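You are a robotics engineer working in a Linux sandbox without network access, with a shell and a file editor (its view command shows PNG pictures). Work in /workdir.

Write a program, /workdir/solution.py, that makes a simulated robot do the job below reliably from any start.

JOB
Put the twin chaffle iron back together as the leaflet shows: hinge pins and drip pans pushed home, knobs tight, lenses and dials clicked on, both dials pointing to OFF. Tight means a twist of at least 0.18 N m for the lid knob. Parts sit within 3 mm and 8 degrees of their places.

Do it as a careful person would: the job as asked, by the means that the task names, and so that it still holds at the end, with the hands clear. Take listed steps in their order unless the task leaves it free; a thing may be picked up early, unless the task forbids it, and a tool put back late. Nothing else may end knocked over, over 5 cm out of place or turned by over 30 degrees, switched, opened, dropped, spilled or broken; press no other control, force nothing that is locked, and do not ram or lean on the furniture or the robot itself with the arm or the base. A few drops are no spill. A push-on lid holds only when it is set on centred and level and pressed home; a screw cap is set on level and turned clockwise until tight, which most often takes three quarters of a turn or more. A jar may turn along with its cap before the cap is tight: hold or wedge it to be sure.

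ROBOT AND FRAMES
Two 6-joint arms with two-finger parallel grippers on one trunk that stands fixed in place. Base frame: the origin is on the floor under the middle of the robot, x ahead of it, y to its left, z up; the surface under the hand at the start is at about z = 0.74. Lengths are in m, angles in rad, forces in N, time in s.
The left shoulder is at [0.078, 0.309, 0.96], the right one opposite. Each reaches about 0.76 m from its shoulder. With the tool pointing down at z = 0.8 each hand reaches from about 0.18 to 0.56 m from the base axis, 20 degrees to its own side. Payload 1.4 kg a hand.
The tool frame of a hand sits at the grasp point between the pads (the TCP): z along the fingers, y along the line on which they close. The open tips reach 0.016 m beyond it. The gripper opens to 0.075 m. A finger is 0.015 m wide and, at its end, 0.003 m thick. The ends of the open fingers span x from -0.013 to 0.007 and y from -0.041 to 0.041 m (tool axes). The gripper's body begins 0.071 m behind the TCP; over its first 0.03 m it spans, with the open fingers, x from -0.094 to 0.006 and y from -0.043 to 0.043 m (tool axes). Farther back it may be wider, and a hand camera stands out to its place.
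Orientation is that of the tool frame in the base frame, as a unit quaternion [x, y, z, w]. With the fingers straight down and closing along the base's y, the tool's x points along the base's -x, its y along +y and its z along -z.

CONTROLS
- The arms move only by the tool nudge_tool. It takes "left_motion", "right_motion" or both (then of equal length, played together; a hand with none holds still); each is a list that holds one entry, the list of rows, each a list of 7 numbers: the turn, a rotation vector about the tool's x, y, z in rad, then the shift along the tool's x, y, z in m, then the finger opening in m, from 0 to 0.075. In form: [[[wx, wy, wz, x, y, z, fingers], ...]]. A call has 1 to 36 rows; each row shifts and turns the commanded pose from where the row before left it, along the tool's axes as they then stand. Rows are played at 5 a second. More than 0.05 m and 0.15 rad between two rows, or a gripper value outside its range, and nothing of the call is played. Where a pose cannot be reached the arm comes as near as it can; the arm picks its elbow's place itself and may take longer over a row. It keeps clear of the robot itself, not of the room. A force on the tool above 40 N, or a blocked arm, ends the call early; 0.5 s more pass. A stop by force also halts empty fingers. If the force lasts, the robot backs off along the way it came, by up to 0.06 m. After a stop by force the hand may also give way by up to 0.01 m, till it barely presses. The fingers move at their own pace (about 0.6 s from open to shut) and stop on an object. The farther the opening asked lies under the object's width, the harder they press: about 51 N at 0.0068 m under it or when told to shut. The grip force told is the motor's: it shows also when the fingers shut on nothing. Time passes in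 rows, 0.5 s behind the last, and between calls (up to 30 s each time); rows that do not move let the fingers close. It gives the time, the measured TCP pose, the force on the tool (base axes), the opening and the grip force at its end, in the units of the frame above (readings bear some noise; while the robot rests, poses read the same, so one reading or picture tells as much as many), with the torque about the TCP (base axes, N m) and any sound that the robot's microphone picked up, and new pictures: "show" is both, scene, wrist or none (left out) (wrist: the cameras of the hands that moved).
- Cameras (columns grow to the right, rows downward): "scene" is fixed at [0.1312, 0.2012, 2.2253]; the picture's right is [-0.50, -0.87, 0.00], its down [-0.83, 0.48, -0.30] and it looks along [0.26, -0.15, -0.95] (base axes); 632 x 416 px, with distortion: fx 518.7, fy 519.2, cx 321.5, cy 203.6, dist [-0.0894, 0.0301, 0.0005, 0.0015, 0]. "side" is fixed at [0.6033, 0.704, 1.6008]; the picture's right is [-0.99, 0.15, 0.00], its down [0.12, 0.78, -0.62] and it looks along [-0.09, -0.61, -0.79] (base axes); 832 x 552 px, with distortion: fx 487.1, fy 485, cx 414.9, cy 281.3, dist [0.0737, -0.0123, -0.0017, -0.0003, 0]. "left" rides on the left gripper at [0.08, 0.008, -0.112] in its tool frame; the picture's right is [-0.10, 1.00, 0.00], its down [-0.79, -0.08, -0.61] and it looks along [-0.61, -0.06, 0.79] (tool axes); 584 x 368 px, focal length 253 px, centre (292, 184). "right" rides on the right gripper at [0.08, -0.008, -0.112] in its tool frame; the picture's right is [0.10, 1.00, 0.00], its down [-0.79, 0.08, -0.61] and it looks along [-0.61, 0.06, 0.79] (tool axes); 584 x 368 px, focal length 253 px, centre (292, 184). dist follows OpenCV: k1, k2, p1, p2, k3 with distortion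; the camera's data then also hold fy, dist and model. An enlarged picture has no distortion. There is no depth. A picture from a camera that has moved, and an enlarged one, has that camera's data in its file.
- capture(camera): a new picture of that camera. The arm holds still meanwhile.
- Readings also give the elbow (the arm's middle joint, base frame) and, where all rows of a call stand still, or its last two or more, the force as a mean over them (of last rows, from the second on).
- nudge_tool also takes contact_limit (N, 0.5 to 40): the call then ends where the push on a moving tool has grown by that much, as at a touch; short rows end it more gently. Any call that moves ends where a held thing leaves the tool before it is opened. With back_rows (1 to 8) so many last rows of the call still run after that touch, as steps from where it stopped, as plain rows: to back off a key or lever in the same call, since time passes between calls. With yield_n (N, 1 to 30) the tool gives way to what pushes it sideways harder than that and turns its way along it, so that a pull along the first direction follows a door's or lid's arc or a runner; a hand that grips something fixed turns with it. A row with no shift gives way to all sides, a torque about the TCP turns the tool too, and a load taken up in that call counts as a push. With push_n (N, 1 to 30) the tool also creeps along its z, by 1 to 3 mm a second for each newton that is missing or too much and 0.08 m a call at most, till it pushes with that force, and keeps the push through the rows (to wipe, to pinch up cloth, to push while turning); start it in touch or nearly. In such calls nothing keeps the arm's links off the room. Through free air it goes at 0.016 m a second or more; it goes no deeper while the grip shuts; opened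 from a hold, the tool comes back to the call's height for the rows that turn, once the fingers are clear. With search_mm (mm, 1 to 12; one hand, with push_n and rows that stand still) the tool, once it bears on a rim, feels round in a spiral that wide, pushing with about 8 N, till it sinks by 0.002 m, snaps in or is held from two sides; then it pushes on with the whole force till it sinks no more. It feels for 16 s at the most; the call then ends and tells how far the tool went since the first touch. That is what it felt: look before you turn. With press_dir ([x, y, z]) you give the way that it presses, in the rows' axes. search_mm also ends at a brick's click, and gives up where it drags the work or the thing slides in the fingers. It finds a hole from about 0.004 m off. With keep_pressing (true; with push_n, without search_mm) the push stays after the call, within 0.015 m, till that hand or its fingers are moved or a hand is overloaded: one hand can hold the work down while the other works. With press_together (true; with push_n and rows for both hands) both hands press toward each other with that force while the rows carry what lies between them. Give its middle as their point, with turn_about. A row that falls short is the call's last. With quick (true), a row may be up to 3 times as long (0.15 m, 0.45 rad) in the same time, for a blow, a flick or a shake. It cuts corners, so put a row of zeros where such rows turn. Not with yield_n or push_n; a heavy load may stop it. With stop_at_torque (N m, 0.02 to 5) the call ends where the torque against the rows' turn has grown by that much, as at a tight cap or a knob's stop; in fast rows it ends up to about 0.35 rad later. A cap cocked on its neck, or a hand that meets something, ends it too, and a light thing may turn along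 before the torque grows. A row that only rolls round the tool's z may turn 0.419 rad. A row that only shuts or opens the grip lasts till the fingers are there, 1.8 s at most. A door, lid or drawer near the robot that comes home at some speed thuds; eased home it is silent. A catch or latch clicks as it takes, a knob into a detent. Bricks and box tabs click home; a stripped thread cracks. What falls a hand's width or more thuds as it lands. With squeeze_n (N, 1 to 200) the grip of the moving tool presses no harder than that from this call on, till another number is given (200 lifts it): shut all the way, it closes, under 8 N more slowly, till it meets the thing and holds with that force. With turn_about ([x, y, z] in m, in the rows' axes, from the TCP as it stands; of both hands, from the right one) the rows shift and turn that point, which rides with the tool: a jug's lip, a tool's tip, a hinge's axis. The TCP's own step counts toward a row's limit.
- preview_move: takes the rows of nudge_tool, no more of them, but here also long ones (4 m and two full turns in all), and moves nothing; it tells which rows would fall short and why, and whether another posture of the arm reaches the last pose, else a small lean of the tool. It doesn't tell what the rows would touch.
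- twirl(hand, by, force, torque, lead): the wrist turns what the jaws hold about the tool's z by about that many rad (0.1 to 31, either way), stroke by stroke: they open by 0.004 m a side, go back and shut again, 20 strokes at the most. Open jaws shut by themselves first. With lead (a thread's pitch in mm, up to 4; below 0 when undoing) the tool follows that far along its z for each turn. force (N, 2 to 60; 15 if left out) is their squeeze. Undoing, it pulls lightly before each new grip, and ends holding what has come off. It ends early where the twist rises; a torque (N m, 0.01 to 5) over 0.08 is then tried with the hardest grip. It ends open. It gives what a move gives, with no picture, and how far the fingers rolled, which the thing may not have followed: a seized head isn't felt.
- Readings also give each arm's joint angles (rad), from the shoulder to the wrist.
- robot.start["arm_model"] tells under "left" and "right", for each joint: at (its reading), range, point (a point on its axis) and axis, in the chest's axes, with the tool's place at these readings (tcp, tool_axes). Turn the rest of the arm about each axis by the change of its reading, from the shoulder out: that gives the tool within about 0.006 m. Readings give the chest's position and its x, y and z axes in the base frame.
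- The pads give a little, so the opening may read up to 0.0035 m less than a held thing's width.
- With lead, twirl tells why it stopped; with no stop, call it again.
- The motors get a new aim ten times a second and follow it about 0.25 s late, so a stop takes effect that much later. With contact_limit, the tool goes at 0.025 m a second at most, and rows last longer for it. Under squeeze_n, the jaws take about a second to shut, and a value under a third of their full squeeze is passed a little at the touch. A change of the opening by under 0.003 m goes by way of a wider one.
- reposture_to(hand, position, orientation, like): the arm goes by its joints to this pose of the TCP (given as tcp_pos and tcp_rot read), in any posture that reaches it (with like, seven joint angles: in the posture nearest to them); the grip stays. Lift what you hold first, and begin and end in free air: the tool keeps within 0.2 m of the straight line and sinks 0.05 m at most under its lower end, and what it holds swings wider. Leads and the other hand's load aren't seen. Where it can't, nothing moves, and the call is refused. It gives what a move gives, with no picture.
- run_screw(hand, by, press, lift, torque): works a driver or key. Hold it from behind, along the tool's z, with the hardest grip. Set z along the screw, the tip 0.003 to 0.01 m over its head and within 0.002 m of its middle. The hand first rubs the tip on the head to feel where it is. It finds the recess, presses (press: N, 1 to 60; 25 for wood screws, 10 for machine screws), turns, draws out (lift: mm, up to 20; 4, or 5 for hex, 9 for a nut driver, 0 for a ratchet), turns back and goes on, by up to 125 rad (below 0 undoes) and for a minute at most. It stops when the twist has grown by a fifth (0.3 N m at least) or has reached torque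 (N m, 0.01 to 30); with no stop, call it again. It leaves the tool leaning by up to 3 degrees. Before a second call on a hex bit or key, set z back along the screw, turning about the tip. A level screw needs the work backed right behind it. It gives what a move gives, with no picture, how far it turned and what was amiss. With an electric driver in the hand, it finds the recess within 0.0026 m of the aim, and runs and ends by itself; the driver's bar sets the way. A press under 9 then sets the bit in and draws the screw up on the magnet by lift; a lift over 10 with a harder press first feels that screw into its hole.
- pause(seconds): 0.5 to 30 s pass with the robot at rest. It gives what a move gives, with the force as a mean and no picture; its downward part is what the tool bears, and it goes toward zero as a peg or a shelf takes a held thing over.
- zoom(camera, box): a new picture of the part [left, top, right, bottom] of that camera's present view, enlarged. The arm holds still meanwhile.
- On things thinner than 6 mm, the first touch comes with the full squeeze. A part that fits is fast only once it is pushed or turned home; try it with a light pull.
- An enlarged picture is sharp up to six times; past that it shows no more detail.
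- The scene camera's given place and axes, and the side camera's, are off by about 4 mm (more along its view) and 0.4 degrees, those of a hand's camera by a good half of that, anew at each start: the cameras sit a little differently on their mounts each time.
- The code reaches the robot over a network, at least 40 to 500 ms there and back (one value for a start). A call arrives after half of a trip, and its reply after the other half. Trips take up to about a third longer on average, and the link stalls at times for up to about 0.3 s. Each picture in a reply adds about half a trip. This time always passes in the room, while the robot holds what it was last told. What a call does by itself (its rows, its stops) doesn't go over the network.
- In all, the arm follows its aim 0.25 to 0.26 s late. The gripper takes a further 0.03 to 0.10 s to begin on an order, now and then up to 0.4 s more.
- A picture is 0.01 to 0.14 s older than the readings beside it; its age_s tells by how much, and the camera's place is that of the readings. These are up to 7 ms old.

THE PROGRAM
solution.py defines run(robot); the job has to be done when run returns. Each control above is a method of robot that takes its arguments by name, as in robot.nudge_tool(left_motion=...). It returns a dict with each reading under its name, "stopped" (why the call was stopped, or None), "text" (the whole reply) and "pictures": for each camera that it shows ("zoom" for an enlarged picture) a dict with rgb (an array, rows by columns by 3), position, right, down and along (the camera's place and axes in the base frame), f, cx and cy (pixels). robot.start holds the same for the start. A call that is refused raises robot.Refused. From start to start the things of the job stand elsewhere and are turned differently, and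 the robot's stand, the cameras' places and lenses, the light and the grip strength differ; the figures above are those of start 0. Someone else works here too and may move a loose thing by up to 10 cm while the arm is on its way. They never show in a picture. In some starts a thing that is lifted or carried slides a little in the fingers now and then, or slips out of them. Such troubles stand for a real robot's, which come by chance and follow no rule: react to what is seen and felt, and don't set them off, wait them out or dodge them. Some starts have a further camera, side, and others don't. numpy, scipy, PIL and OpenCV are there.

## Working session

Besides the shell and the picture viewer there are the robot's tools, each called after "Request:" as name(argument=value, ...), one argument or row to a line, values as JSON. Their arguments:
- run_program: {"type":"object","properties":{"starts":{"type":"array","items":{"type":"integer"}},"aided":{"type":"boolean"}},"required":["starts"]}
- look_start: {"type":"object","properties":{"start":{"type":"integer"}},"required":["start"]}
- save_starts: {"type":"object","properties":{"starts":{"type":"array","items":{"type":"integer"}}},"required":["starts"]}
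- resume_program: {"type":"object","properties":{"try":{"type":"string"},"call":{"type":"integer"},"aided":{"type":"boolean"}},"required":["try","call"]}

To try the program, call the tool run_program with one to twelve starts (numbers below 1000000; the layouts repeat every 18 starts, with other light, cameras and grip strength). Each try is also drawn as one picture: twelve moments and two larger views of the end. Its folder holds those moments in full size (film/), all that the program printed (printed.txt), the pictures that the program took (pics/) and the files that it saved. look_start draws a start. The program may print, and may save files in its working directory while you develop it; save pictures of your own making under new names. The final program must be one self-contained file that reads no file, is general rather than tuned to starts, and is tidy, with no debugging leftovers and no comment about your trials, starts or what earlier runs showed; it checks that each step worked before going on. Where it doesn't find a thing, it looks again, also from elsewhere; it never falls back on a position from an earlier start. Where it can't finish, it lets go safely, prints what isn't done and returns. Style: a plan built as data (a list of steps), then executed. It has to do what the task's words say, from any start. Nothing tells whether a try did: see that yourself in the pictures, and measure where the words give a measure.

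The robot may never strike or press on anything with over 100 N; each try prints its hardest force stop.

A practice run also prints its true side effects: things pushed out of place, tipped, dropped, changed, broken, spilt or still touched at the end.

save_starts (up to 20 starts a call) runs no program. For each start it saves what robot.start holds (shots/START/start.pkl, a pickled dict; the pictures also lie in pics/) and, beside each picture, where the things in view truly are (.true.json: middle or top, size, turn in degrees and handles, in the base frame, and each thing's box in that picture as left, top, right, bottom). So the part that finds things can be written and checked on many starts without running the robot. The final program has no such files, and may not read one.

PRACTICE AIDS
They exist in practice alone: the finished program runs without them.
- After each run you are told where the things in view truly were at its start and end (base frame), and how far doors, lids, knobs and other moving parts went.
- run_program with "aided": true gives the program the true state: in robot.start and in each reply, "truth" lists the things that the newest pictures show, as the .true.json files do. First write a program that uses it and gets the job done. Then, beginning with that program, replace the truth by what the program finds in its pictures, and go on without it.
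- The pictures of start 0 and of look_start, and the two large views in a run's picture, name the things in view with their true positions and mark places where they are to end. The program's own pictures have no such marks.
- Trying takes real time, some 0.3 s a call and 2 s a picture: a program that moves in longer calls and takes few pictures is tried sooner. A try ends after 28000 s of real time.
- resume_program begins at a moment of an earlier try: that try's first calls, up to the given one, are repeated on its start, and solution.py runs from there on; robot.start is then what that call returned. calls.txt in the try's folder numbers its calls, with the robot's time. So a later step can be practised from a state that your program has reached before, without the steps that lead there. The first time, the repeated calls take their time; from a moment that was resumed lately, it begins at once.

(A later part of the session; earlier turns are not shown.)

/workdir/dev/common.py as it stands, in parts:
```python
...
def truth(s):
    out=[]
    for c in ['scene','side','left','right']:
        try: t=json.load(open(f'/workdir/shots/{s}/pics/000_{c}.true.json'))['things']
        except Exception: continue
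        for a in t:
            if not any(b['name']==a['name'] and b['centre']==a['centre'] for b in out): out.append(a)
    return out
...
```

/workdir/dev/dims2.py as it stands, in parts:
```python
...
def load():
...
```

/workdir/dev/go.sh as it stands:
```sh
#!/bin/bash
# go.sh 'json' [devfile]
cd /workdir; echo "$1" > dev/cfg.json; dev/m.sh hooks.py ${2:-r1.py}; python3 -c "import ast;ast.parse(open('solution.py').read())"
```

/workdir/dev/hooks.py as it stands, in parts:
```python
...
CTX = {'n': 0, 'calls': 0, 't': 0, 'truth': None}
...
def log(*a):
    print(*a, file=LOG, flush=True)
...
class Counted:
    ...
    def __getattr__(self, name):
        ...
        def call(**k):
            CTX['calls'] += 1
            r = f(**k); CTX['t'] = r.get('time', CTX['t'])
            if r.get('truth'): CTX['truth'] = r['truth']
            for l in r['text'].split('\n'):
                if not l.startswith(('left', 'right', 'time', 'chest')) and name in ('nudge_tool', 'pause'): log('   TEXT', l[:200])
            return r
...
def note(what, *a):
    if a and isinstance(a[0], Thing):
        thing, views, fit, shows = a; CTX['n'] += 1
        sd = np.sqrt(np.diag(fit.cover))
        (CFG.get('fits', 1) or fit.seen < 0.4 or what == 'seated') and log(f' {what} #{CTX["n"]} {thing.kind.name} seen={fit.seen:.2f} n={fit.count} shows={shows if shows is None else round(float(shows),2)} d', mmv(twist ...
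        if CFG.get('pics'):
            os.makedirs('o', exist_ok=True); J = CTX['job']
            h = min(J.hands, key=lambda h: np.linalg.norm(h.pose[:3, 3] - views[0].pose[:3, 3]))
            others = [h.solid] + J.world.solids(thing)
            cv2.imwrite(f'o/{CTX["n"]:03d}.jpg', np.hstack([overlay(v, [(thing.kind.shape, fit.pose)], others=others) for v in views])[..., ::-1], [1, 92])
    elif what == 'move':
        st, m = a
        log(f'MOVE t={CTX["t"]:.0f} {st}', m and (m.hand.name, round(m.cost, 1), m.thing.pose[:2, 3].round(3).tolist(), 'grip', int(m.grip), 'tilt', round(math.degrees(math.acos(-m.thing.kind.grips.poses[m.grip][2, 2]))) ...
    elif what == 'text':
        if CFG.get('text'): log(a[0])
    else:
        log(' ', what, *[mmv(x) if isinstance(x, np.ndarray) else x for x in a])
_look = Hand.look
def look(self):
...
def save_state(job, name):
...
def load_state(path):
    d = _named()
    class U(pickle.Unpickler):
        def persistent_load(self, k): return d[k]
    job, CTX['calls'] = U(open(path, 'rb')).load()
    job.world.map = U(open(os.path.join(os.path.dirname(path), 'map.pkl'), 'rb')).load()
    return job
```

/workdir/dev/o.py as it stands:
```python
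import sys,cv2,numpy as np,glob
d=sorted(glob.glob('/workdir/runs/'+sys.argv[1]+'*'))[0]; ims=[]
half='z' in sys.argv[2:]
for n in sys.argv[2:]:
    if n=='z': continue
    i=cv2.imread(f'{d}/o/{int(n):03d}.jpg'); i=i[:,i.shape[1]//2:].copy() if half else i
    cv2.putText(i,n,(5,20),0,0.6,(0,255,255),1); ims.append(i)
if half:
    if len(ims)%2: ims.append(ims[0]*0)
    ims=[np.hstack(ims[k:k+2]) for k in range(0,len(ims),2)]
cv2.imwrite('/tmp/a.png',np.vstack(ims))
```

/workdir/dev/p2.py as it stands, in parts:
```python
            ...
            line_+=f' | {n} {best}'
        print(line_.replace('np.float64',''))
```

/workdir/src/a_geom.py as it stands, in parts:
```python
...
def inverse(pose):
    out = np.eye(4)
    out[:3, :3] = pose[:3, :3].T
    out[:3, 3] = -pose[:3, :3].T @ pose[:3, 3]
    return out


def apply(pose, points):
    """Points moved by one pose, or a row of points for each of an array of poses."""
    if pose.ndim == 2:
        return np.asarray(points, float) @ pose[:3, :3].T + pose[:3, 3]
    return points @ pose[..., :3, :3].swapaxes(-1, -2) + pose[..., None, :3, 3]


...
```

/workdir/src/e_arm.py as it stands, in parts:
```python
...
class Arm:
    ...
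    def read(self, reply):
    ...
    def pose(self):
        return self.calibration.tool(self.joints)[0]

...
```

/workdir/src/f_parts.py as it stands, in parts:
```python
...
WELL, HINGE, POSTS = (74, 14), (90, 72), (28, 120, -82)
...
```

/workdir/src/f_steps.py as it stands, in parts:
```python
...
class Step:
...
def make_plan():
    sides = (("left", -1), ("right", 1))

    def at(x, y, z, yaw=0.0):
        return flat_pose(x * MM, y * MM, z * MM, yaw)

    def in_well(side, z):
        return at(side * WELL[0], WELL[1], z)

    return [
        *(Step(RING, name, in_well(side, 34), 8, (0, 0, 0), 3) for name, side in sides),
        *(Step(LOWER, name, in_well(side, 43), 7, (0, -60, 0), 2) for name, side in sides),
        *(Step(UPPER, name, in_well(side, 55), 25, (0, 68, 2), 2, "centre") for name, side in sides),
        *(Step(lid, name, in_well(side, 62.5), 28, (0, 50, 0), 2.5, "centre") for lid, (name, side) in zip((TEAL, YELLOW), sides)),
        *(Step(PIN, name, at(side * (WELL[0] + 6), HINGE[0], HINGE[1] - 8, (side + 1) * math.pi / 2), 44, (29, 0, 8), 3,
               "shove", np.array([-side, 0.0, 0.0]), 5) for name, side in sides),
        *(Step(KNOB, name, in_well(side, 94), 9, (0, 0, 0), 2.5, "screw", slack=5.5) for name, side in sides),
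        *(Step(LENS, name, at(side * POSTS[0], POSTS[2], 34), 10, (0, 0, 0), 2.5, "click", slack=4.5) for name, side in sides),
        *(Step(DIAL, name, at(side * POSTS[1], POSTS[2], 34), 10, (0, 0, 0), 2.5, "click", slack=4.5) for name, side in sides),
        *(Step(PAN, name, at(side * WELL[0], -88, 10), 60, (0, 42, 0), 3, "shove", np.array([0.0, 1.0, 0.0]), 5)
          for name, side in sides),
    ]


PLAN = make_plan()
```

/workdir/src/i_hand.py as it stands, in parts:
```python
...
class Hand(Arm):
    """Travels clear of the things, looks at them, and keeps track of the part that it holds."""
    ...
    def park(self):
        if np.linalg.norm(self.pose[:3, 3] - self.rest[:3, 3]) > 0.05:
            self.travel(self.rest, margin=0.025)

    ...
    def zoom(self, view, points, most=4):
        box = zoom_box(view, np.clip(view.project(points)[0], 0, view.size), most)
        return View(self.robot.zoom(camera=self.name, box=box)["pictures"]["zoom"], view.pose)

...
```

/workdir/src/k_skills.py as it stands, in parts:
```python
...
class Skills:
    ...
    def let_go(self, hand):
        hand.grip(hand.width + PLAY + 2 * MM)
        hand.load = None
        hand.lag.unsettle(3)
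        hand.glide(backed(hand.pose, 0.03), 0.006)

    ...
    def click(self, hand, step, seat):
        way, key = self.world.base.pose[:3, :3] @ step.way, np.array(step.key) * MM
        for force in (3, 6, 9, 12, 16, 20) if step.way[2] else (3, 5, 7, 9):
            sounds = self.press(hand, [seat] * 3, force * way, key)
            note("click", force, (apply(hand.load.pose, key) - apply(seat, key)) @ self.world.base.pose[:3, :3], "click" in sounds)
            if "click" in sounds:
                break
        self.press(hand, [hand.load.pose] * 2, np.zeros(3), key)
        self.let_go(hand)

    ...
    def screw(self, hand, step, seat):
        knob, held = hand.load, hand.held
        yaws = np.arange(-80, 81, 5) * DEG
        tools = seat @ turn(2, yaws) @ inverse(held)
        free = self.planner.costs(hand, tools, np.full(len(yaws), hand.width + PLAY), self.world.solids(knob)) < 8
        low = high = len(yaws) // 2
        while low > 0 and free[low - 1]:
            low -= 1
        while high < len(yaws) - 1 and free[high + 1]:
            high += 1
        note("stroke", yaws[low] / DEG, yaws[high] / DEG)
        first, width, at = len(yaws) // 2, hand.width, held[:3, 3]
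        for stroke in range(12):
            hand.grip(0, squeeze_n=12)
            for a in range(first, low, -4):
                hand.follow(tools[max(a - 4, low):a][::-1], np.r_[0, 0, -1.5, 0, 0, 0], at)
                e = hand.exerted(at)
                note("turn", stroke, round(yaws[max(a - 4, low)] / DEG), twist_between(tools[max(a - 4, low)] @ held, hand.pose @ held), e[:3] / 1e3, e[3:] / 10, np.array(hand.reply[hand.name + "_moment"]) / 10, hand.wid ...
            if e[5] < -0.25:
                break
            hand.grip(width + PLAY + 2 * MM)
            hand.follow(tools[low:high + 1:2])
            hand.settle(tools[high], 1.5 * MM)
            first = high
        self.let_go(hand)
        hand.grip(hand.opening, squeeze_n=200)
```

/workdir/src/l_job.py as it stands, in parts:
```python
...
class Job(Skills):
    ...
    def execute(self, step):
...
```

View /tmp/a.png

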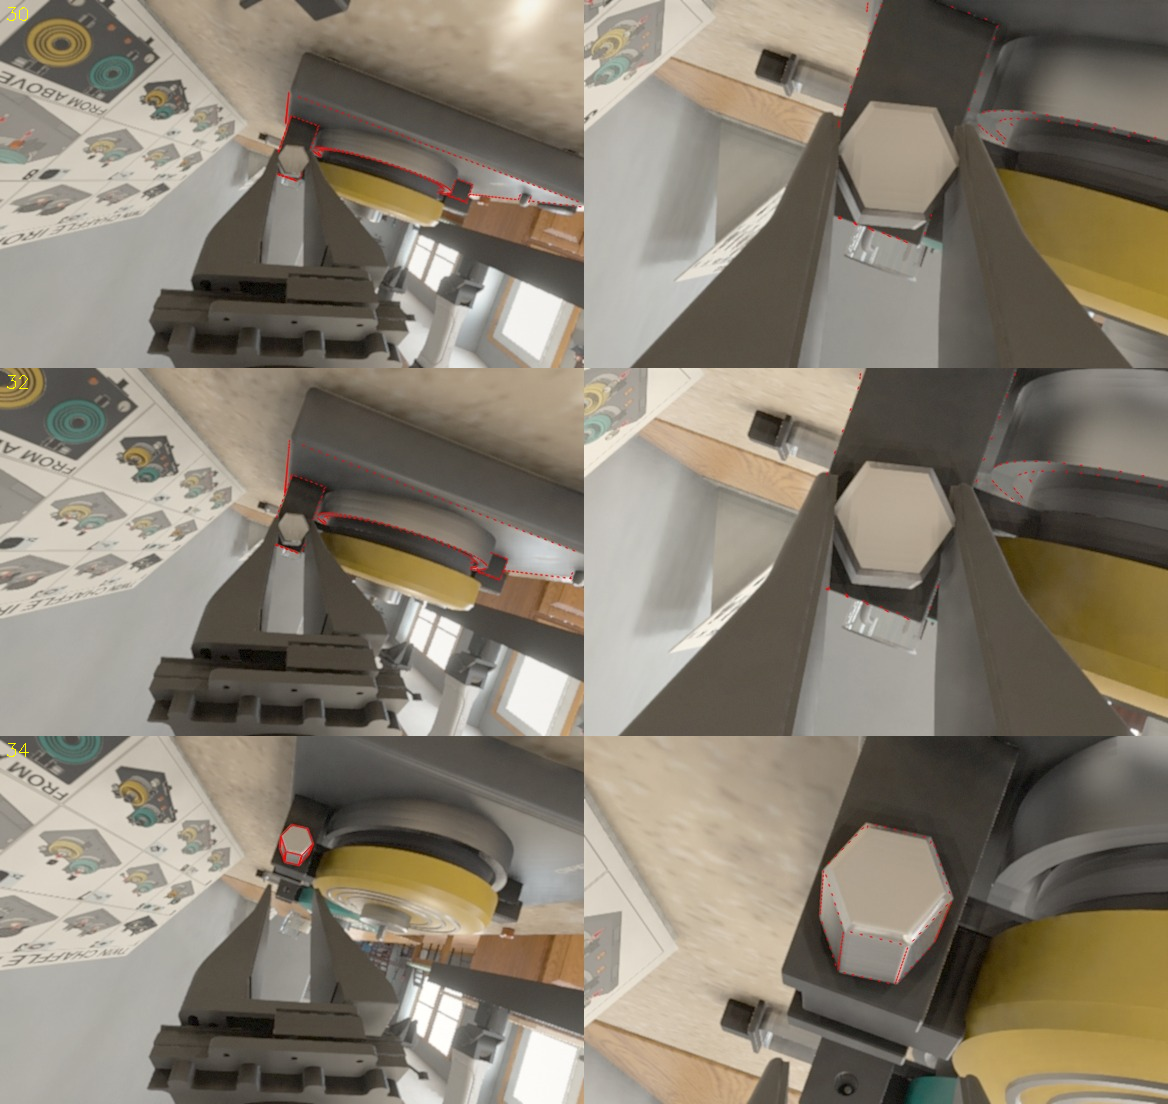

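```bash
cd /workdir; python3 -c "
import cv2,numpy as np
ims=[]
for f in ['022_start2/film/11_820s','023_start2/film/09_790s','023_start2/film/10_834s','023_start2/film/11_856s']:
    i=cv2.imread('runs/'+f+'.png'); h,w=i.shape[:2]; 
    ims.append(cv2.resize(i[int(h*.25):int(h*.62),int(w*.38):int(w*.66)],None,fx=3,fy=3,interpolation=cv2.INTER_CUBIC))
print(h,w)
cv2.imwrite('/tmp/a.png',np.vstack([np.hstack(ims[:2]),np.hstack(ims[2:])]))
"; ls runs/023_start2/pics | tail -30
```

```text
400 640
452_zoom.json
452_zoom.png
459_left.json
459_left.png
463_left.json
463_left.png
464_zoom.json
464_zoom.png
467_left.json
467_left.png
468_zoom.json
468_zoom.png
470_left.json
470_left.png
471_zoom.json
471_zoom.png
473_left.json
473_left.png
474_zoom.json
474_zoom.png
476_left.json
476_left.png
477_zoom.json
477_zoom.png
479_left.json
479_left.png
480_zoom.json
480_zoom.png
```

View /tmp/a.png

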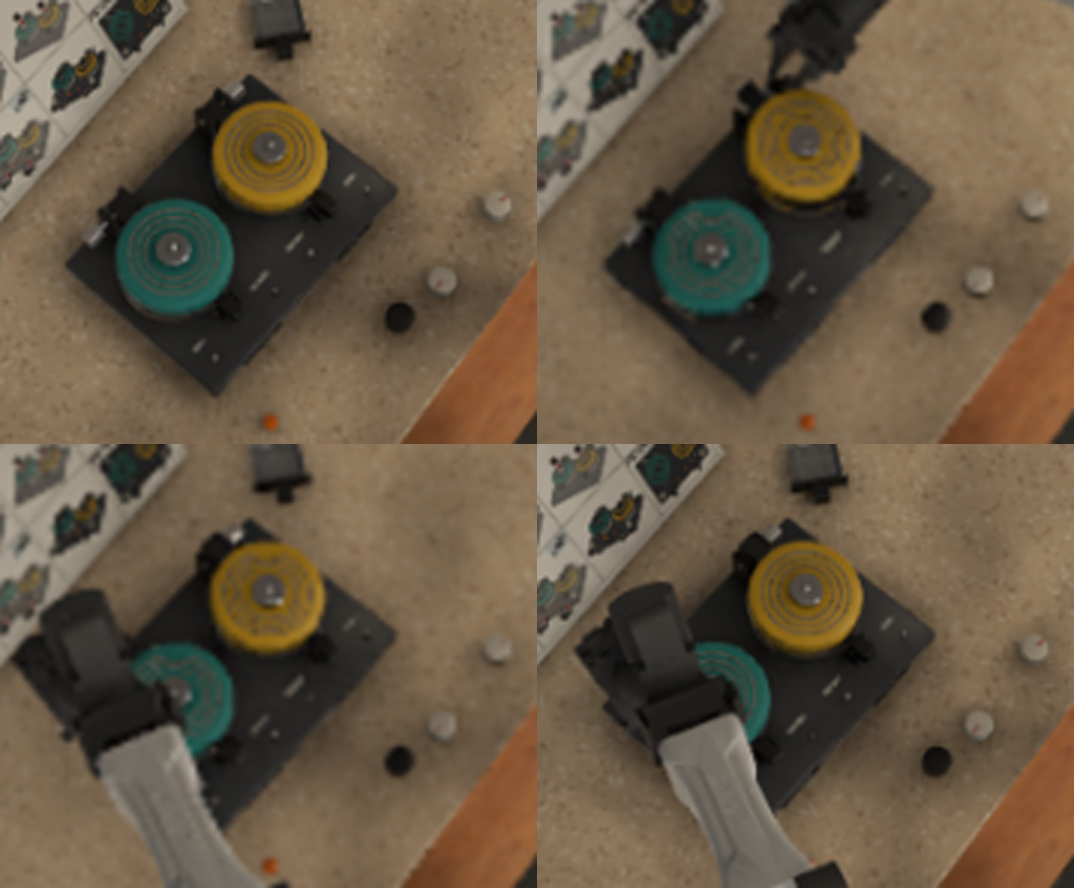

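```bash
cd /workdir; python3 - <<'E'
import json
t=json.load(open('shots/2/pics/000_scene.true.json')) if __import__('os').path.exists('shots/2/pics/000_scene.true.json') else None
print(str(t)[:900])
E
cat dev/m.sh; cat dev/tools.py | head -40
python3 - <<'E'
import re
p='/workdir/dev/hooks.py'; s=open(p).read()
s=s.replace("    elif what == 'text':","""    elif what == 'truth':
        truth(*a)
    elif what == 'text':""")
s=s.replace("_look = Hand.look","""def truth(camera='scene', only=''):
    if not CTX['robot'].start.get('truth'): return
    CTX['robot'].capture(camera=camera); out = []
    b = [t for t in CTX['truth'] if 'base' in t['name']]
    if not b: return log('  TRUTH no base')
    B = CTX['job'].world.base.pose.copy(); B[:2, 3] = b[0]['centre'][:2]
    for t in CTX['truth']:
        c = apply(inverse(B), t['centre']) * 1e3
        if abs(c[0]) < 160 and abs(c[1]) < 140 and 'base' not in t['name'] and re.search(only, t['name']):
            out.append('%s(%.0f,%.0f,%.0f|%s)' % (t['name'].replace('waffle ', '').replace('iron ', ''), *c, t.get('yaw_deg', t.get('turn'))))
    log('  TRUTH', b[0]['centre'][:2], *out)
import re
_look = Hand.look""")
open(p,'w').write(s)
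E
```

```text
{'time_s': 0.0, 'things': [{'name': 'twin chaffle iron base', 'centre': [0.523, -0.08, 0.781], 'size': [0.296, 0.212, 0.082], 'yaw': -93.0, 'tilt': 0, 'foot_top_z': [0.74, 0.822], 'box': [258, 130, 374, 242]}, {'name': 'heating ring', 'centre': [0.325, 0.137, 0.744], 'size': [0.058, 0.058, 0.009], 'yaw': -99.0, 'tilt': 0, 'foot_top_z': [0.74, 0.749], 'box': [314, 271, 334, 292]}, {'name': 'lower waffle plate', 'centre': [0.471, 0.153, 0.748], 'size': [0.104, 0.14, 0.017], 'yaw': 90.0, 'tilt': 0, 'foot_top_z': [0.74, 0.757], 'box': [262, 237, 304, 276]}, {'name': 'upper waffle plate', 'centre': [0.342, 0.35, 0.764], 'size': [0.104, 0.124, 0.048], 'yaw': 143.0, 'tilt': 0, 'foot_top_z': [0.74, 0.788], 'box': [250, 319, 295, 359]}, {'name': 'teal iron lid', 'centre': [0.553, 0.355, 0.755], 'size': [0.118, 0.145, 0.031], 'yaw': 2.0, 'tilt': 0, 'foot_top_z': [0.74, 0.771], 'box': [195, 266, 23
#!/bin/bash
cd /workdir; cat src/[a-y]_*.py > solution.py; for f in "$@"; do cat dev/$f >> solution.py; done
KINDS={'twin chaffle iron base':BASE,'heating ring':RING,'lower waffle plate':LOWER,'upper waffle plate':UPPER,'teal iron lid':TEAL,'yellow iron lid':YELLOW,'hinge pin':PIN,'drip pan':PAN,'lid knob':KNOB,'heat dial':DIAL,'lamp lens':LENS}
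OFF={LOWER:18,UPPER:-10,TEAL:-13.5,YELLOW:-13.5}
def tpose(t):
    return flat_pose(t['centre'][0],t['centre'][1],t['centre'][2]-t['size'][2]/2 if abs(t['centre'][2]-t['size'][2]/2-0.74)>0.002 else 0.74,t['yaw']*DEG)@shift(0,OFF.get(KINDS[t['name']],0)*MM,0)
def overlay(view,items,scale=1,gamma=0.55,crop=None,others=()):
    im=(255*(view.rgb/255.)**gamma).astype(np.uint8)
    if scale!=1: im=cv2.resize(im,None,fx=scale,fy=scale,interpolation=cv2.INTER_CUBIC)
    allp=[]
    for sh,po in items:
        e=EdgeSet(view,sh,po,[i for i in items if i[1] is not po]+list(others))
        for p,a in zip(e.pixels,e.along):
            p=(p+0.5)*scale-0.5; allp.append(p)
            cv2.line(im,tuple(np.round((p-a*1.0)*16).astype(int)),tuple(np.round((p+a*1.0)*16).astype(int)),(255,0,0),1,cv2.LINE_AA,4)
    if crop and allp:
        c=(np.min(allp,0)+np.max(allp,0))/2; h=crop//2
        x=int(np.clip(c[0]-h,0,max(0,im.shape[1]-crop))); y=int(np.clip(c[1]-h,0,max(0,im.shape[0]-crop))); im=im[y:y+crop,x:x+crop]
    return im
```

```bash
cd /workdir; sed -i "s/t.get('yaw_deg', t.get('turn'))/'%.0f,%.0f' % (wrap(t['yaw'] * DEG - yaw_of(B)) \/ DEG, t['tilt'])/" dev/hooks.py
python3 - <<'E'
p='/workdir/src/f_steps.py'; s=open(p).read()
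s=s.replace("at(side * (WELL[0] + 6), HINGE[0], HINGE[1] - 8, (side + 1) * math.pi / 2), 44,","at(side * (WELL[0] + 8.4), HINGE[0], HINGE[1] - 8, (side + 1) * math.pi / 2), 41.6,")
open(p,'w').write(s)
p='/workdir/src/k_skills.py'; s=open(p).read()
s=s.replace("""            if e[5] < -0.25:
                break
""","""            note("truth", hand.name, "knob|lid|upper")
            if e[5] < -0.25:
                break
""")
s=s.replace("""            if "click" in sounds:
                break
""","""            note("truth", hand.name, step.kind.name)
            if "click" in sounds:
                break
""")
s=s.replace("for stroke in range(12):","for stroke in range(20):")
open(p,'w').write(s)
E
cat > dev/e12.py <<'E'
def run(robot):
    CTX['robot'] = robot = Counted(robot)
    job = CTX['job'] = load_state('/workdir/runs/022_start2/s10.pkl'); W = job.world
    truth()
    for h in job.hands: h.park()
    truth()
    if 'side' in robot.start['pictures']: robot.zoom(camera='side', box=[380, 130, 588, 268])
    for i in (11, 10, 12, 13, 14, 15, 16, 17):
        save_state(job, f's{i}')
        try:
            job.execute(PLAN[i])
        except Setback as e:
            log('SETBACK', e)
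            for h in job.hands:
                if h.load: job.let_go(h)
        for h in job.hands: h.park()
        truth()
E
dev/go.sh '{"pics":1,"fits":0}' e12.py
```

```text
(no output)
```

Request:
resume_program(
  try="022_start2",
  call=402,
  aided=true,
)

```text
start 2: the program crashed; ended at 1438 s after 346 calls; force stops 1, the hardest at 40 N; side effects: ti drip1 is still touched; picture: runs/024_start2/film.png
truly, at the start (base frame, m): twin chaffle iron base middle [0.523, -0.08, 0.781], turned -93.0 degrees; heating ring middle [0.325, 0.137, 0.744], turned -99.0 degrees; lower waffle plate middle [0.471, 0.153, 0.748], turned 90.0 degrees; upper waffle plate middle [0.342, 0.35, 0.764], turned 143.0 degrees; teal iron lid middle [0.553, 0.355, 0.755], turned 2.0 degrees; hinge pin middle [0.666, 0.127, 0.748], turned -64.0 degrees; drip pan middle [0.678, 0.261, 0.75], turned 86.0 degrees; heating ring middle [0.327, -0.02, 0.744], turned -119.0 degrees; lower waffle plate middle [0.476, -0.321, 0.748], turned -98.0 degrees; upper waffle plate middle [0.404, -0.529, 0.764], turned -56.0 degrees; yellow iron lid middle [0.588, -0.558, 0.755], turned 160.0 degrees; hinge pin middle [0.708, -0.415, 0.748], turned 25.0 degrees; drip pan middle [0.64, -0.312, 0.75], turned -132.0 degrees; lid knob middle [0.361, 0.221, 0.75], turned 129.0 degrees; heat dial middle [0.318, -0.281, 0.749], turned 168.0 degrees; lamp lens middle [0.28, 0.052, 0.747], turned 126.0 degrees
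truly, at the end (base frame, m): twin chaffle iron base middle [0.523, -0.08, 0.781], turned -93.0 degrees; lower waffle plate middle [0.516, -0.154, 0.792], turned -93.0 degrees; upper waffle plate middle [0.541, -0.151, 0.822], turned -97.0 degrees; teal iron lid middle [0.554, -0.008, 0.817], turned -94.0 degrees; hinge pin middle [0.618, 0.005, 0.811], turned -94.0 degrees; drip pan middle [0.678, 0.261, 0.75], turned 86.0 degrees; lower waffle plate middle [0.522, -0.006, 0.792], turned -93.0 degrees; upper waffle plate middle [0.55, -0.007, 0.82], turned -94.0 degrees; yellow iron lid middle [0.545, -0.15, 0.823], turned -98.0 degrees; hinge pin middle [0.609, -0.167, 0.811], turned 87.0 degrees; drip pan middle [0.413, -0.117, 0.787], turned -93.0 degrees; lid knob middle [0.54, -0.006, 0.846], turned 40.0 degrees; heat dial middle [0.435, -0.196, 0.783], turned -95.0 degrees; lamp lens middle [0.44, -0.104, 0.781], turned 162.0 degrees; lid knob middle [0.53, -0.149, 0.848], turned 0.0 degrees; heat dial middle [0.447, 0.044, 0.783], turned -93.0 degrees
Traceback (most recent call last):
  File "solution.py", line 1997, in run
    job.execute(PLAN[i])
    ~~~~~~~~~~~^^^^^^^^^
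  File "solution.py", line 1893, in execute
    return self.insert(move.hand, step)
           ~~~~~~~~~~~^^^^^^^^^^^^^^^^^
  File "solution.py", line 1788, in insert
    base = self.sight_seat(hand, step)
  File "solution.py", line 1757, in sight_seat
    raise Setback("the base is not where it was")
<run_path>.Setback: the base is not where it was

During handling of the above exception, another exception occurred:

Traceback (most recent call last):
  File "solution.py", line 2001, in run
    if h.load: job.let_go(h)
               ~~~~~~~~~~^^^
  File "solution.py", line 1723, in let_go
    hand.grip(hand.width + PLAY + 2 * MM)
    ~~~~~~~~~^^^^^^^^^^^^^^^^^^^^^^^^^^^^
  File "solution.py", line 1449, in grip
    return self.play([self.aim], opening, **options)
           ~~~~~~~~~^^^^^^^^^^^^^^^^^^^^^^^^^^^^^^^^
  File "solution.py", line 832, in play
    raise Setback(f"the {self.name} arm was stopped: {self.reply['stopped'] or 'out of reach'}")
<run_path>.Setback: the right arm was stopped: stopped in row 1 (right hand): the force on the tool passed its limit at 40 N (the readings are from after the stop); the commanded pose is now the measured one
```

```bash
cd /workdir; cut -c1-210 runs/024_start2/log.txt | sed 's/np.float64//g' | head -150
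```

```text
  TRUTH [0.523, -0.08] lower plate(74,-5,52|-0,0) upper plate(73,24,80|-0,0) teal lid(-72,27,77|-0,0) hinge pin(-88,91,71|-2,9) lower plate(-73,-4,52|1,0) yellow lid(73,28,83|-2,6) hinge pin(83,89,71|180,13)
  TRUTH [0.523, -0.08] lower plate(74,-5,52|-0,0) upper plate(73,24,80|-0,0) teal lid(-72,27,77|-0,0) hinge pin(-88,91,71|-2,9) lower plate(-73,-4,52|1,0) yellow lid(73,28,83|-2,6) hinge pin(83,89,71|180,13)
STATE s11 call=406 t=818 cpu=1
MOVE t=818 lid knob (right) ('right', (2.4), [0.324, -0.113], 'grip', 135, 'tilt', 20, False)
  peck [0. 0. 3.] 0.0 found [ 1.9 -0.2  6.4] exerted [-0.3 -0.5 -1.1]
  peck [-0.9  0.1  1. ] 0.0 found [ 0.3 -0.6  4.2] exerted [-2.5 -1.  -1.6]
  stroke -80.0 80.0
  turn 0 -20 [ 0.4  1.   4.4  0.3 -0.4 -0.1] [ 3.8  1.1 -2.1] [-30.7  93.5   2.3] [4. 3. 6.] 0.0289
  turn 0 -40 [ 0.9  0.6  3.7  0.3 -0.3  0. ] [-0.9 -0.2 -2.9] [  5.1 -37.3   0.5] [ 1. -3.  7.] 0.0289
  turn 0 -60 [ 0.4  1.1  3.6  0.3 -0.1 -0.1] [-4.1 -1.7 -3.8] [  40.8 -131.1   16.8] [ 4. -7.  5.] 0.0289
  turn 0 -80 [ 0.9  0.9  3.8  0.4 -0.2 -0.1] [-4.  -1.5 -3.8] [  35.2 -124.1   18.9] [ 5. -6.  9.] 0.0289
  TRUTH [0.523, -0.08] teal lid(-72,26,77|-0,0) yellow lid(75,29,83|-1,6) lid knob(72,15,109|-104,0)
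  turn 1 60 [-1.4  1.   1.9  0.1  0.4  0.2] [-12.9  -2.5  -5.5] [  91.9 -365.9  -86.9] [1. 7. 7.] 0.0297
  turn 1 40 [-1.9  0.8  2.1  0.4  0.6  0.2] [-10.7  -1.8  -5. ] [  72.2 -311.7  -69.1] [0. 2. 7.] 0.0297
  turn 1 20 [-2.2  0.9  1.7  0.1  0.3  0.4] [ 0.1 -0.  -2.4] [  3.2 -13.   -8.9] [ 5. -1.  7.] 0.0297
  turn 1 0 [-2.3  0.8  2.1  0.3  0.6  0.3] [-3.5 -0.7 -3.5] [  24.5 -118.9  -16.9] [ 3. -4.  5.] 0.0295
  turn 1 -20 [-1.5  1.   2.5  0.2  0.4  0.3] [-4.9 -1.5 -3.9] [  43.  -158.2   -6.3] [ 1. -4.  7.] 0.0295
  turn 1 -40 [-1.4  1.1  2.1  0.6  0.2  0.3] [ 3.6  1.7 -1.5] [-50.7  90.2 -12.9] [ 3. -8. 10.] 0.0295
  turn 1 -60 [-1.3  1.6  2.4  0.6 -0.1  0.4] [11.4  4.5  0.4] [-120.4  317.   -41.2] [ 5. -3.  4.] 0.0295
  turn 1 -80 [-0.4  1.7  2.6  0.6 -0.2  0.1] [ 7.6  3.1 -0.4] [-85.7 207.9 -32.3] [ 2. -4.  4.] 0.0295
  TRUTH [0.523, -0.08] teal lid(-72,26,77|-0,0) yellow lid(75,28,83|-1,6) lid knob(72,15,109|97,1)
 seated #8 lid knob seen=0.55 n=304 shows=None d [ 1.  -0.2  0.7 -1.  -2.8 -0. ] sd [0.2 0.2 0.2]
  offset [ 0.1  0.9  1.3  2.9 -0.9 -0. ]
  TRUTH [0.523, -0.08] lower plate(74,-4,52|-0,0) teal lid(-72,26,77|-0,0) hinge pin(-89,91,71|-2,9) lower plate(-73,-5,52|1,0) yellow lid(75,28,83|-1,6) hinge pin(83,90,71|180,8) lid knob(73,14,107|98,6)
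STATE s10 call=458 t=915 cpu=6
MOVE t=915 lid knob (left) ('right', (3.5), [0.356, 0.222], 'grip', 138, 'tilt', 35, False)
  peck [0.  0.  2.4] 0.0 found [ 2.4 -3.   8.7] exerted [ 0.2  0.  -1. ]
  peck [ 2.4 -3.   7.7] 2.5 found [ 2.  -3.2  8. ] exerted [ 3.6  2.1 -1.6]
  peck [-1.2  1.5 12.7] 0.0 found [ 0.2 -0.3 14.4] exerted [4.  2.  0.9]
  peck [-1.2  1.5  6.4] 0.0 found [-0.8  0.7  9.1] exerted [4.4 2.2 0.5]
  peck [-0.8  1.2  1. ] 0.0 found [0.6 1.3 2.5] exerted [2.3 0.7 0.3]
  stroke -80.0 40.0
  turn 0 -20 [ 0.8 -0.8  1.2 -0.1  0.1 -0. ] [-5.2 -2.8 -3. ] [  83.3 -144.    -6.8] [1. 5. 7.] 0.0292
  turn 0 -40 [ 0.3 -0.3  0.8  0.2 -0.2 -0. ] [ 3.9  3.  -0.8] [-73.  107.3 -19.5] [1. 2. 5.] 0.0291
  turn 0 -60 [ 0.6 -0.1  1.1 -0.  -0.2  0.2] [ 3.5  3.1 -0.8] [-67.8 104.7 -39.7] [ 7. -1.  8.] 0.0289
  turn 0 -80 [ 1.1  0.   0.8  0.1 -0.2  0.1] [ 2.5  2.6 -0.8] [-59.6  77.1 -42. ] [-1.  1. 10.] 0.0289
  TRUTH [0.523, -0.08] upper plate(74,24,80|-0,0) teal lid(-73,27,77|-1,0) upper plate(-74,23,80|-1,0) yellow lid(75,28,83|-1,6) lid knob(-75,13,106|133,0) lid knob(73,14,107|98,6)
 seated #16 lid knob seen=0.70 n=266 shows=None d [ 1.9  0.6 -0.2  0.2  0.3  0. ] sd [0.3 0.1 0.2]
  offset [-0.3  1.6  0.5 -0.2  0.5  0. ]
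  TRUTH [0.523, -0.08] lower plate(74,-4,52|-0,0) upper plate(74,24,80|-0,0) teal lid(-73,27,77|-1,0) hinge pin(-90,91,71|-2,9) lower plate(-74,-5,52|-0,0) yellow lid(75,28,83|-1,6) hinge pin(83,90,71|180,8) li
STATE s12 call=501 t=1001 cpu=11
MOVE t=1001 lamp lens (left) ('right', (2.3), [0.362, 0.057], 'grip', 419, 'tilt', 0, False)
  peck [0.  0.  6.1] 0.0 found [ 1.2 -1.1  7.4] exerted [ 0.1  0.  -0.3]
  peck [-0.6  0.5  0. ] 0.0 found [-0.6 -0.4  1.8] exerted [ 1.4  1.2 -0.4]
   TEXT heard: snap
  click 3 [-0.  -1.  -0.8] False
  TRUTH [0.523, -0.08] lamp lens(-27,-82,41|-92,2)
  click 6 [-0.5 -1.5 -0.9] False
  TRUTH [0.523, -0.08] lamp lens(-27,-82,41|-92,2)
  click 9 [-0.6 -1.8 -1.7] False
  TRUTH [0.523, -0.08] lamp lens(-27,-82,41|-92,2)
  click 12 [-0.6 -2.4 -2.7] False
  TRUTH [0.523, -0.08] lamp lens(-27,-82,41|-92,2)
  click 16 [-0.5 -3.5 -3. ] False
  TRUTH [0.523, -0.08] lamp lens(-27,-82,41|-92,2)
  click 20 [-0.7 -3.9 -4.5] False
  TRUTH [0.523, -0.08] lamp lens(-27,-82,41|-92,2)
 seated #24 lamp lens seen=0.88 n=120 shows=None d [ 0.1 -0.1 -0.3 -0.9 -1.2 -0. ] sd [0.4 0.6 1. ]
  offset [ 0.1  0.1 -0.3  1.2 -0.8 -0. ]
  TRUTH [0.523, -0.08] lower plate(74,-4,52|-0,0) teal lid(-73,27,77|-1,0) hinge pin(-90,91,71|-1,9) lower plate(-74,-5,52|-0,0) yellow lid(74,28,83|-1,5) hinge pin(83,90,71|180,3) lid knob(-75,13,106|133,0) li
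STATE s13 call=545 t=1077 cpu=17
MOVE t=1077 lamp lens (right) ('right', (3.3), [0.276, 0.052], 'grip', 51, 'tilt', 0, False)
  peck [0.  0.  5.7] 0.0 found [-0.5  0.4  5.2] exerted [3.5 2.4 0.5]
  peck [ 0.2 -0.2  0. ] 0.0 found [0.6 0.  0.4] exerted [4.8 3.  0.3]
   TEXT heard: snap
  click 3 [-0.1 -0.8 -1.1] False
  TRUTH [0.523, -0.08] lamp lens(28,-82,41|-99,1) lamp lens(-28,-82,41|-92,0)
  click 6 [-0.4 -1.4 -1.2] False
  TRUTH [0.523, -0.08] lamp lens(28,-82,41|-99,1) lamp lens(-28,-82,41|-92,0)
  click 9 [ 0.1 -1.4 -2.1] False
  TRUTH [0.523, -0.08] lamp lens(28,-82,41|-99,1) lamp lens(-28,-82,41|-92,0)
  click 12 [ 0.1 -1.4 -2.5] False
  TRUTH [0.523, -0.08] lamp lens(28,-82,41|-99,1) lamp lens(-28,-82,41|-92,0)
  click 16 [ 0.4 -3.2 -3.4] False
  TRUTH [0.523, -0.08] lamp lens(28,-82,41|-99,1) lamp lens(-28,-82,41|-92,0)
  click 20 [ 1.1 -2.8 -4.3] False
  TRUTH [0.523, -0.08] lamp lens(28,-82,41|-99,1) lamp lens(-28,-82,41|-92,0)
 seated #32 lamp lens seen=0.88 n=120 shows=None d [-0.1 -0.3 -0.3 -1.2 -1.1  0. ] sd [0.3 0.6 1. ]
  offset [ 0.3 -0.1 -0.3  1.2 -1.2  0. ]
  TRUTH [0.523, -0.08] lower plate(74,-4,52|-0,0) teal lid(-73,27,77|-1,0) hinge pin(-90,91,71|-1,9) lower plate(-74,-5,52|-0,0) yellow lid(74,28,83|-1,6) hinge pin(82,90,71|180,0) lid knob(-75,13,106|133,0) la
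STATE s14 call=588 t=1149 cpu=21
MOVE t=1149 heat dial (left) ('right', (3.0), [0.313, -0.172], 'grip', 155, 'tilt', 40, False)
  peck [0. 0. 4.] 0.0 found [ 3.  -1.6  8.5] exerted [-0.1 -0.9 -1.1]
  peck [ 3.  -1.6  7.5] 2.5 found [ 3.2 -1.1  7.9] exerted [ 0.3 -0.4 -2.5]
  peck [-1.5  0.8 12.5] 0.0 found [ 0.7 -0.7 14. ] exerted [-4.2 -6.2 -0.7]
  peck [-1.5  0.8  6. ] 0.0 found [0.1 0.4 8.2] exerted [ 1.1  0.9 -0.5]
  peck [-1.5  0.6  0. ] 0.0 found [-0.3 -1.4  5.2] exerted [ 2.2  3.  -1.4]
  peck [-0.3 -1.4  4.2] 2.5 found [-1.  -0.4  0.8] exerted [ 0.7  0.7 -1.1]
   TEXT heard: snap
  click 3 [-1.  -0.1 -0.7] False
  TRUTH [0.523, -0.08] heat dial(-119,-82,43|-0,0)
  click 6 [-0.8 -0.6 -1.5] False
  TRUTH [0.523, -0.08] heat dial(-119,-82,43|-0,0)
  click 9 [-1.1 -1.8 -2.8] False
  TRUTH [0.523, -0.08] heat dial(-119,-82,43|-0,0)
  click 12 [-0.3 -3.3 -4.2] False
  TRUTH [0.523, -0.08] heat dial(-119,-82,43|-0,0)
  click 16 [-0.  -4.1 -5.4] False
  TRUTH [0.523, -0.08] heat dial(-119,-82,43|-0,0)
   TEXT stops so far: 1
   TEXT stopped in row 7 (right hand): the arm was blocked; the commanded pose is now the measured one
    press r t=1211 n=3 err [-0.4  1.6 -1.4  0.1 -0.1  0.5] lag [0. 0. 0. 0. 0. 0.] F [1. 0. 3.] w=29.0 stopped in row 7 (right hand): the arm was blocked; the commanded pose is now the measured one
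SETBACK the right arm was stopped: stopped in row 7 (right hand): the arm was blocked; the commanded pose is now the measured one
   TEXT stops so far: 1
   TEXT stops so far: 1
   TEXT stops so far: 1
   TEXT stops so far: 1
   TEXT stops so far: 1
  TRUTH [0.523, -0.08] lower plate(74,-4,52|-0,0) upper plate(73,24,80|-0,0) teal lid(-73,27,77|-1,0) hinge pin(-89,90,71|-1,9) lower plate(-73,-5,52|-0,0) upper plate(-74,23,80|-1,0) yellow lid(73,28,83|-1,5) 
STATE s15 call=633 t=1233 cpu=26
MOVE t=1233 heat dial (right) ('right', (1.9), [0.315, -0.28], 'grip', 196, 'tilt', 5, False)
   TEXT stops so far: 1
   TEXT stops so far: 1
   TEXT stops so far: 1
   TEXT stops so far: 1
   TEXT stops so far: 1
   TEXT stops so far: 1
   TEXT stops so far: 1
   TEXT stops so far: 1
   TEXT stops so far: 1
   TEXT stops so far: 1
  peck [0.  0.  5.5] 0.0 found [ 3.  -1.9  6.8] exerted [ 1.  -0.1 -0.4]
   TEXT stops so far: 1
  peck [-1.5  1.   0. ] 0.0 found [ 0.3 -1.7  1.3] exerted [ 1.9  0.8 -0.3]
   TEXT stops so far: 1
  click 3 [ 0.9 -1.8 -0.3] False
  TRUTH [0.523, -0.08] heat dial(118,-81,44|-2,1) heat dial(-117,-81,43|0,0)
   TEXT heard: snap
   TEXT stops so far: 1
  click 6 [ 1.5 -1.5 -1.5] False
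  TRUTH [0.523, -0.08] heat dial(118,-80,43|-2,1) heat dial(-117,-81,43|0,0)
   TEXT stops so far: 1
  click 9 [ 1.4 -1.9 -1.9] False
  TRUTH [0.523, -0.08] heat dial(118,-80,43|-2,1) heat dial(-117,-81,43|0,0)
   TEXT stops so far: 1
  click 12 [ 1.8 -2.2 -2.4] False
  TRUTH [0.523, -0.08] heat dial(118,-80,43|-2,0) heat dial(-117,-81,43|0,0)
   TEXT stops so far: 1
  click 16 [ 1.6 -2.5 -2.8] False
  TRUTH [0.523, -0.08] heat dial(118,-80,43|-2,0) heat dial(-117,-81,43|0,0)
   TEXT stops so far: 1
  click 20 [ 3.  -2.1 -4. ] False
  TRUTH [0.523, -0.08] heat dial(118,-80,43|-2,0) heat dial(-117,-81,43|0,0)
   TEXT stops so far: 1
   TEXT stops so far: 1
   TEXT stops so far: 1
 seated #47 heat dial seen=0.25 n=154 shows=None d [ 3.7  7.7  0.4 -1.4 -0.2 -0. ] sd [0.7 0.6 1. ]
  offset [-5.4  1.8 -0.1  0.3 -1.6 -0. ]
   TEXT stops so far: 1
   TEXT stops so far: 1
```

```bash
cd /workdir; cut -c1-330 runs/024_start2/log.txt | sed 's/np.float64//g' | grep -v "stops so far" | tail -n +126; python3 dev/o.py 024 8 16 47; sed -i "s/if not l.startswith(('left', 'right', 'time', 'chest'))/if not l.startswith(('left', 'right', 'time', 'chest', 'stops so', 'stopped'))/" dev/hooks.py
```

```text
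  peck [ 0.   0.  22.3] 0.0 found [10.2 19.6 28.6] exerted [ 7.3  2.6 -2.6]
  peck [10.2 19.6 27.6] 3 found [12.  21.7 27.7] exerted [ 2.8 -5.7 -3.6]
  peck [-2.  -2.  32.6] 0.0 found [ 7.  19.3 27.7] exerted [ 3.4  1.8 -1.2]
  peck [-2.  -2.  19.7] 0.0 found [ 9.8 18.2 28.4] exerted [ 7.1  1.9 -2.2]
  peck [ 9.8 18.2 27.4] 3 found [11.8 20.2 27.4] exerted [-0.8 -8.5 -3.5]
  peck [-1.9 -2.7 32.4] 0.0 found [ 7.3 19.4 27.6] exerted [ 1.4  0.7 -1.4]
  peck [-1.9 -2.7 19.6] 0.0 found [ 9.7 18.  28.3] exerted [ 6.3  1.6 -2.4]
  peck [ 9.7 18.  27.3] 3 found [11.5 20.4 27.5] exerted [ 1.9 -6.2 -3.6]
  peck [-1.4 -1.2 32.3] 0.0 found [ 7.5 19.2 27.3] exerted [ 1.8  0.6 -1.2]
 base #55 base seen=0.33 n=58 shows=None d [-5.5  4.8 -0.   0.   0.   0.4] sd [0.8 0.9 0.3]
  peck [-1.4 -1.2 19.3] 0.0 found [ 8.7 27.7 16.7] exerted [13.7  3.3 -4.2]
  peck [-1.4 -1.2  4.7] 0.0 found [10.  27.6 17. ] exerted [13.   2.7 -6.1]
  peck [10.  27.6 16. ] 3 found [12.2 30.  16.6] exerted [ 5.3 -7.4 -6.6]
  peck [-3.2 -2.2 21. ] 0.0 found [ 8.7 30.8 15.8] exerted [ 8.9  4.6 -3.8]
  peck [-3.2 -2.2  7.8] 0.0 found [ 9.2 30.  16.6] exerted [10.   2.3 -5.6]
  peck [ 9.2 30.  15.6] 3 found [11.6 32.6 16. ] exerted [ 3.2 -8.2 -6.8]
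  peck [-0.8 -2.8 20.6] 0.0 found [ 8.9 31.  15.7] exerted [ 5.6  1.5 -5.4]
  peck [-0.8 -2.8  7.7] 0.0 found [ 9.4 30.  16.6] exerted [13.3  3.7 -6.8]
  peck [ 9.4 30.  15.6] 3 found [11.8 32.2 16.1] exerted [ 3.3 -8.6 -6.7]
  peck [-2.4 -0.5 20.6] 0.0 found [ 8.9 32.1 15.6] exerted [11.5  6.  -4. ]
 base #57 base seen=0.00 n=0 shows=None d [0. 0. 0. 0. 0. 0.] sd [2.  2.1 0.5]
SETBACK the base is not where it was
  TRUTH [0.523, -0.08] lower plate(53,-3,52|-0,0) teal lid(-52,20,77|-1,0) hinge pin(-64,67,71|-1,9) lower plate(-52,-3,52|-0,0) upper plate(-53,17,80|-1,0) yellow lid(52,20,83|-1,5) hinge pin(58,66,71|180,7) drip pan(-46,-109,10|-0,0) lid knob(-53,10,106|133,0) heat dial(86,-61,43|-2,0) lamp lens(20,-60,41|-99,0) lid knob(52,10
STATE s17 call=725 t=1392 cpu=36
MOVE t=1392 drip pan (right) ('right', (3.5), [0.378, -0.009], 'grip', 7, 'tilt', 20, False)
 base #61 base seen=0.40 n=10 shows=None d [-0.2  1.7  0.1  0.  -0.  -0.1] sd [1.3 0.8 0.5]
 base #63 base seen=0.00 n=0 shows=None d [0. 0. 0. 0. 0. 0.] sd [2.1 2.1 0.5]
SETBACK the base is not where it was
   TEXT stopped in row 1 (right hand): the force on the tool passed its limit at 40 N (the readings are from after the stop); the commanded pose is now the measured one
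```

View /tmp/a.png

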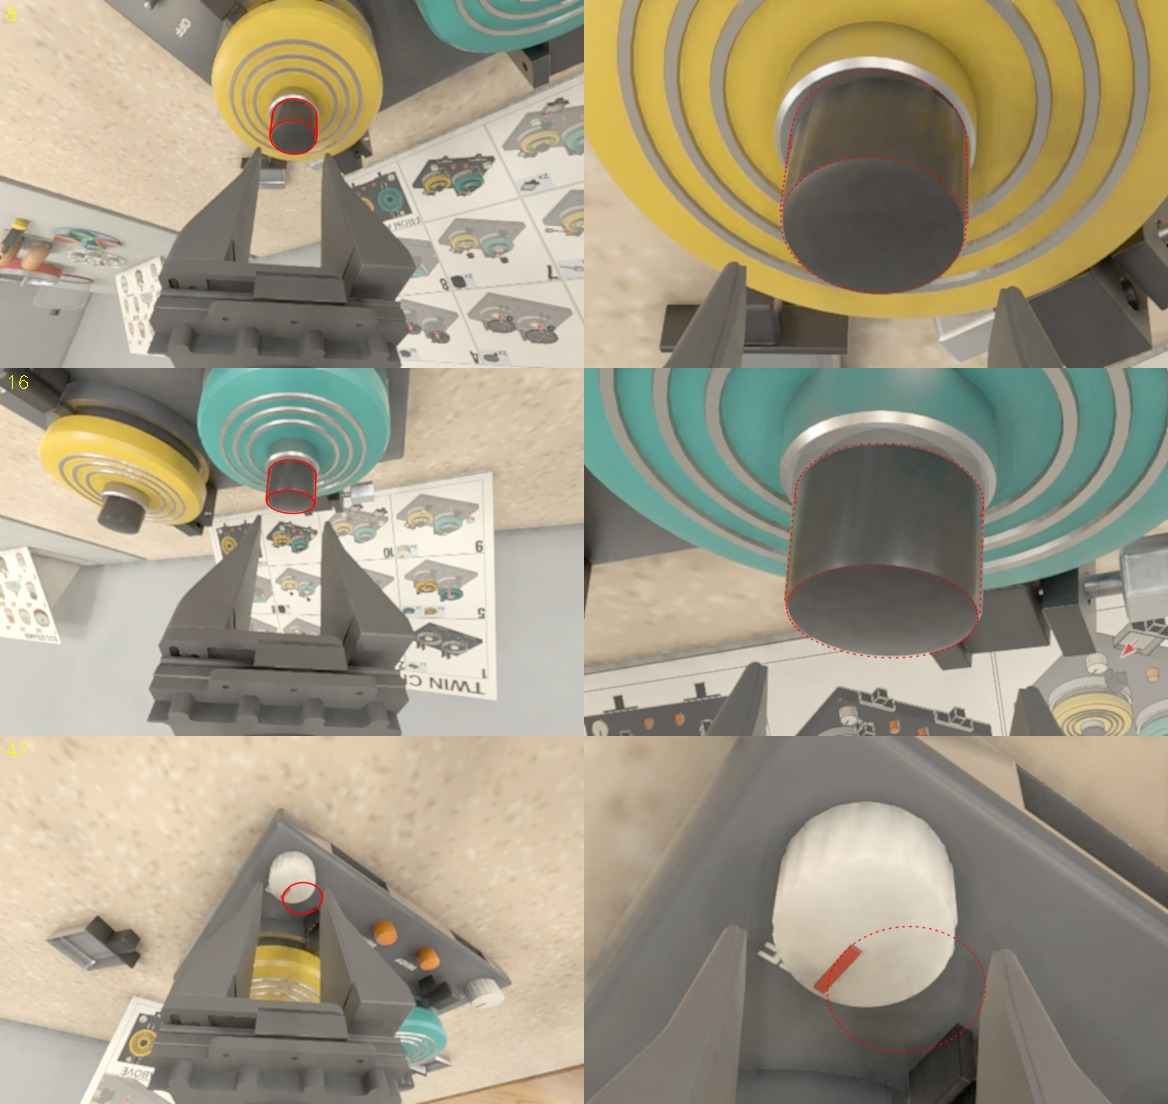

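```bash
cd /workdir; ls runs/024_start2/pics | awk -F_ '$1>450' | head -12; sed -n '372,402p' runs/024_start2/calls.txt | tr '\n' ';' | cut -c1-900; python3 - <<'E'
import cv2,numpy as np,glob
i=cv2.imread('/workdir/runs/024_start2/o/016.jpg')[20:190,20:240]
a=cv2.resize(i,None,fx=3,fy=3,interpolation=cv2.INTER_CUBIC)
z=[f for f in sorted(glob.glob('/workdir/runs/024_start2/pics/*zoom.png')) if cv2.imread(f).shape[1]>700]
print(z)
if z:
    b=cv2.imread(z[0]); b=cv2.resize(b,(int(b.shape[1]*510/b.shape[0]),510)); a=np.hstack([a,b])
cv2.imwrite('/tmp/a.png',a)
E
```

```text
453_zoom.json
453_zoom.png
454_scene.json
454_scene.png
457_scene.json
457_scene.png
460_right.json
460_right.png
461_zoom.json
461_zoom.png
463_right.json
463_right.png
372 759.1 s nudge_tool;373 760.5 s nudge_tool;374 762.2 s nudge_tool;375 764.2 s nudge_tool;376 766.4 s nudge_tool;377 767.8 s nudge_tool;378 770.0 s nudge_tool;379 771.4 s nudge_tool;380 773.4 s nudge_tool;381 774.7 s nudge_tool;382 776.5 s nudge_tool;383 778.5 s nudge_tool;384 779.8 s nudge_tool;385 781.6 s nudge_tool;386 783.0 s nudge_tool;387 784.5 s nudge_tool;388 785.9 s nudge_tool;389 787.7 s nudge_tool;390 787.8 s capture;391 788.2 s zoom;392 790.9 s nudge_tool;393 792.7 s nudge_tool;394 794.0 s nudge_tool;395 795.4 s nudge_tool;396 796.8 s nudge_tool;397 798.2 s nudge_tool;398 799.5 s nudge_tool;399 800.8 s nudge_tool;400 803.5 s nudge_tool;401 803.5 s capture;402 802.8 s zoom;
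[]
```

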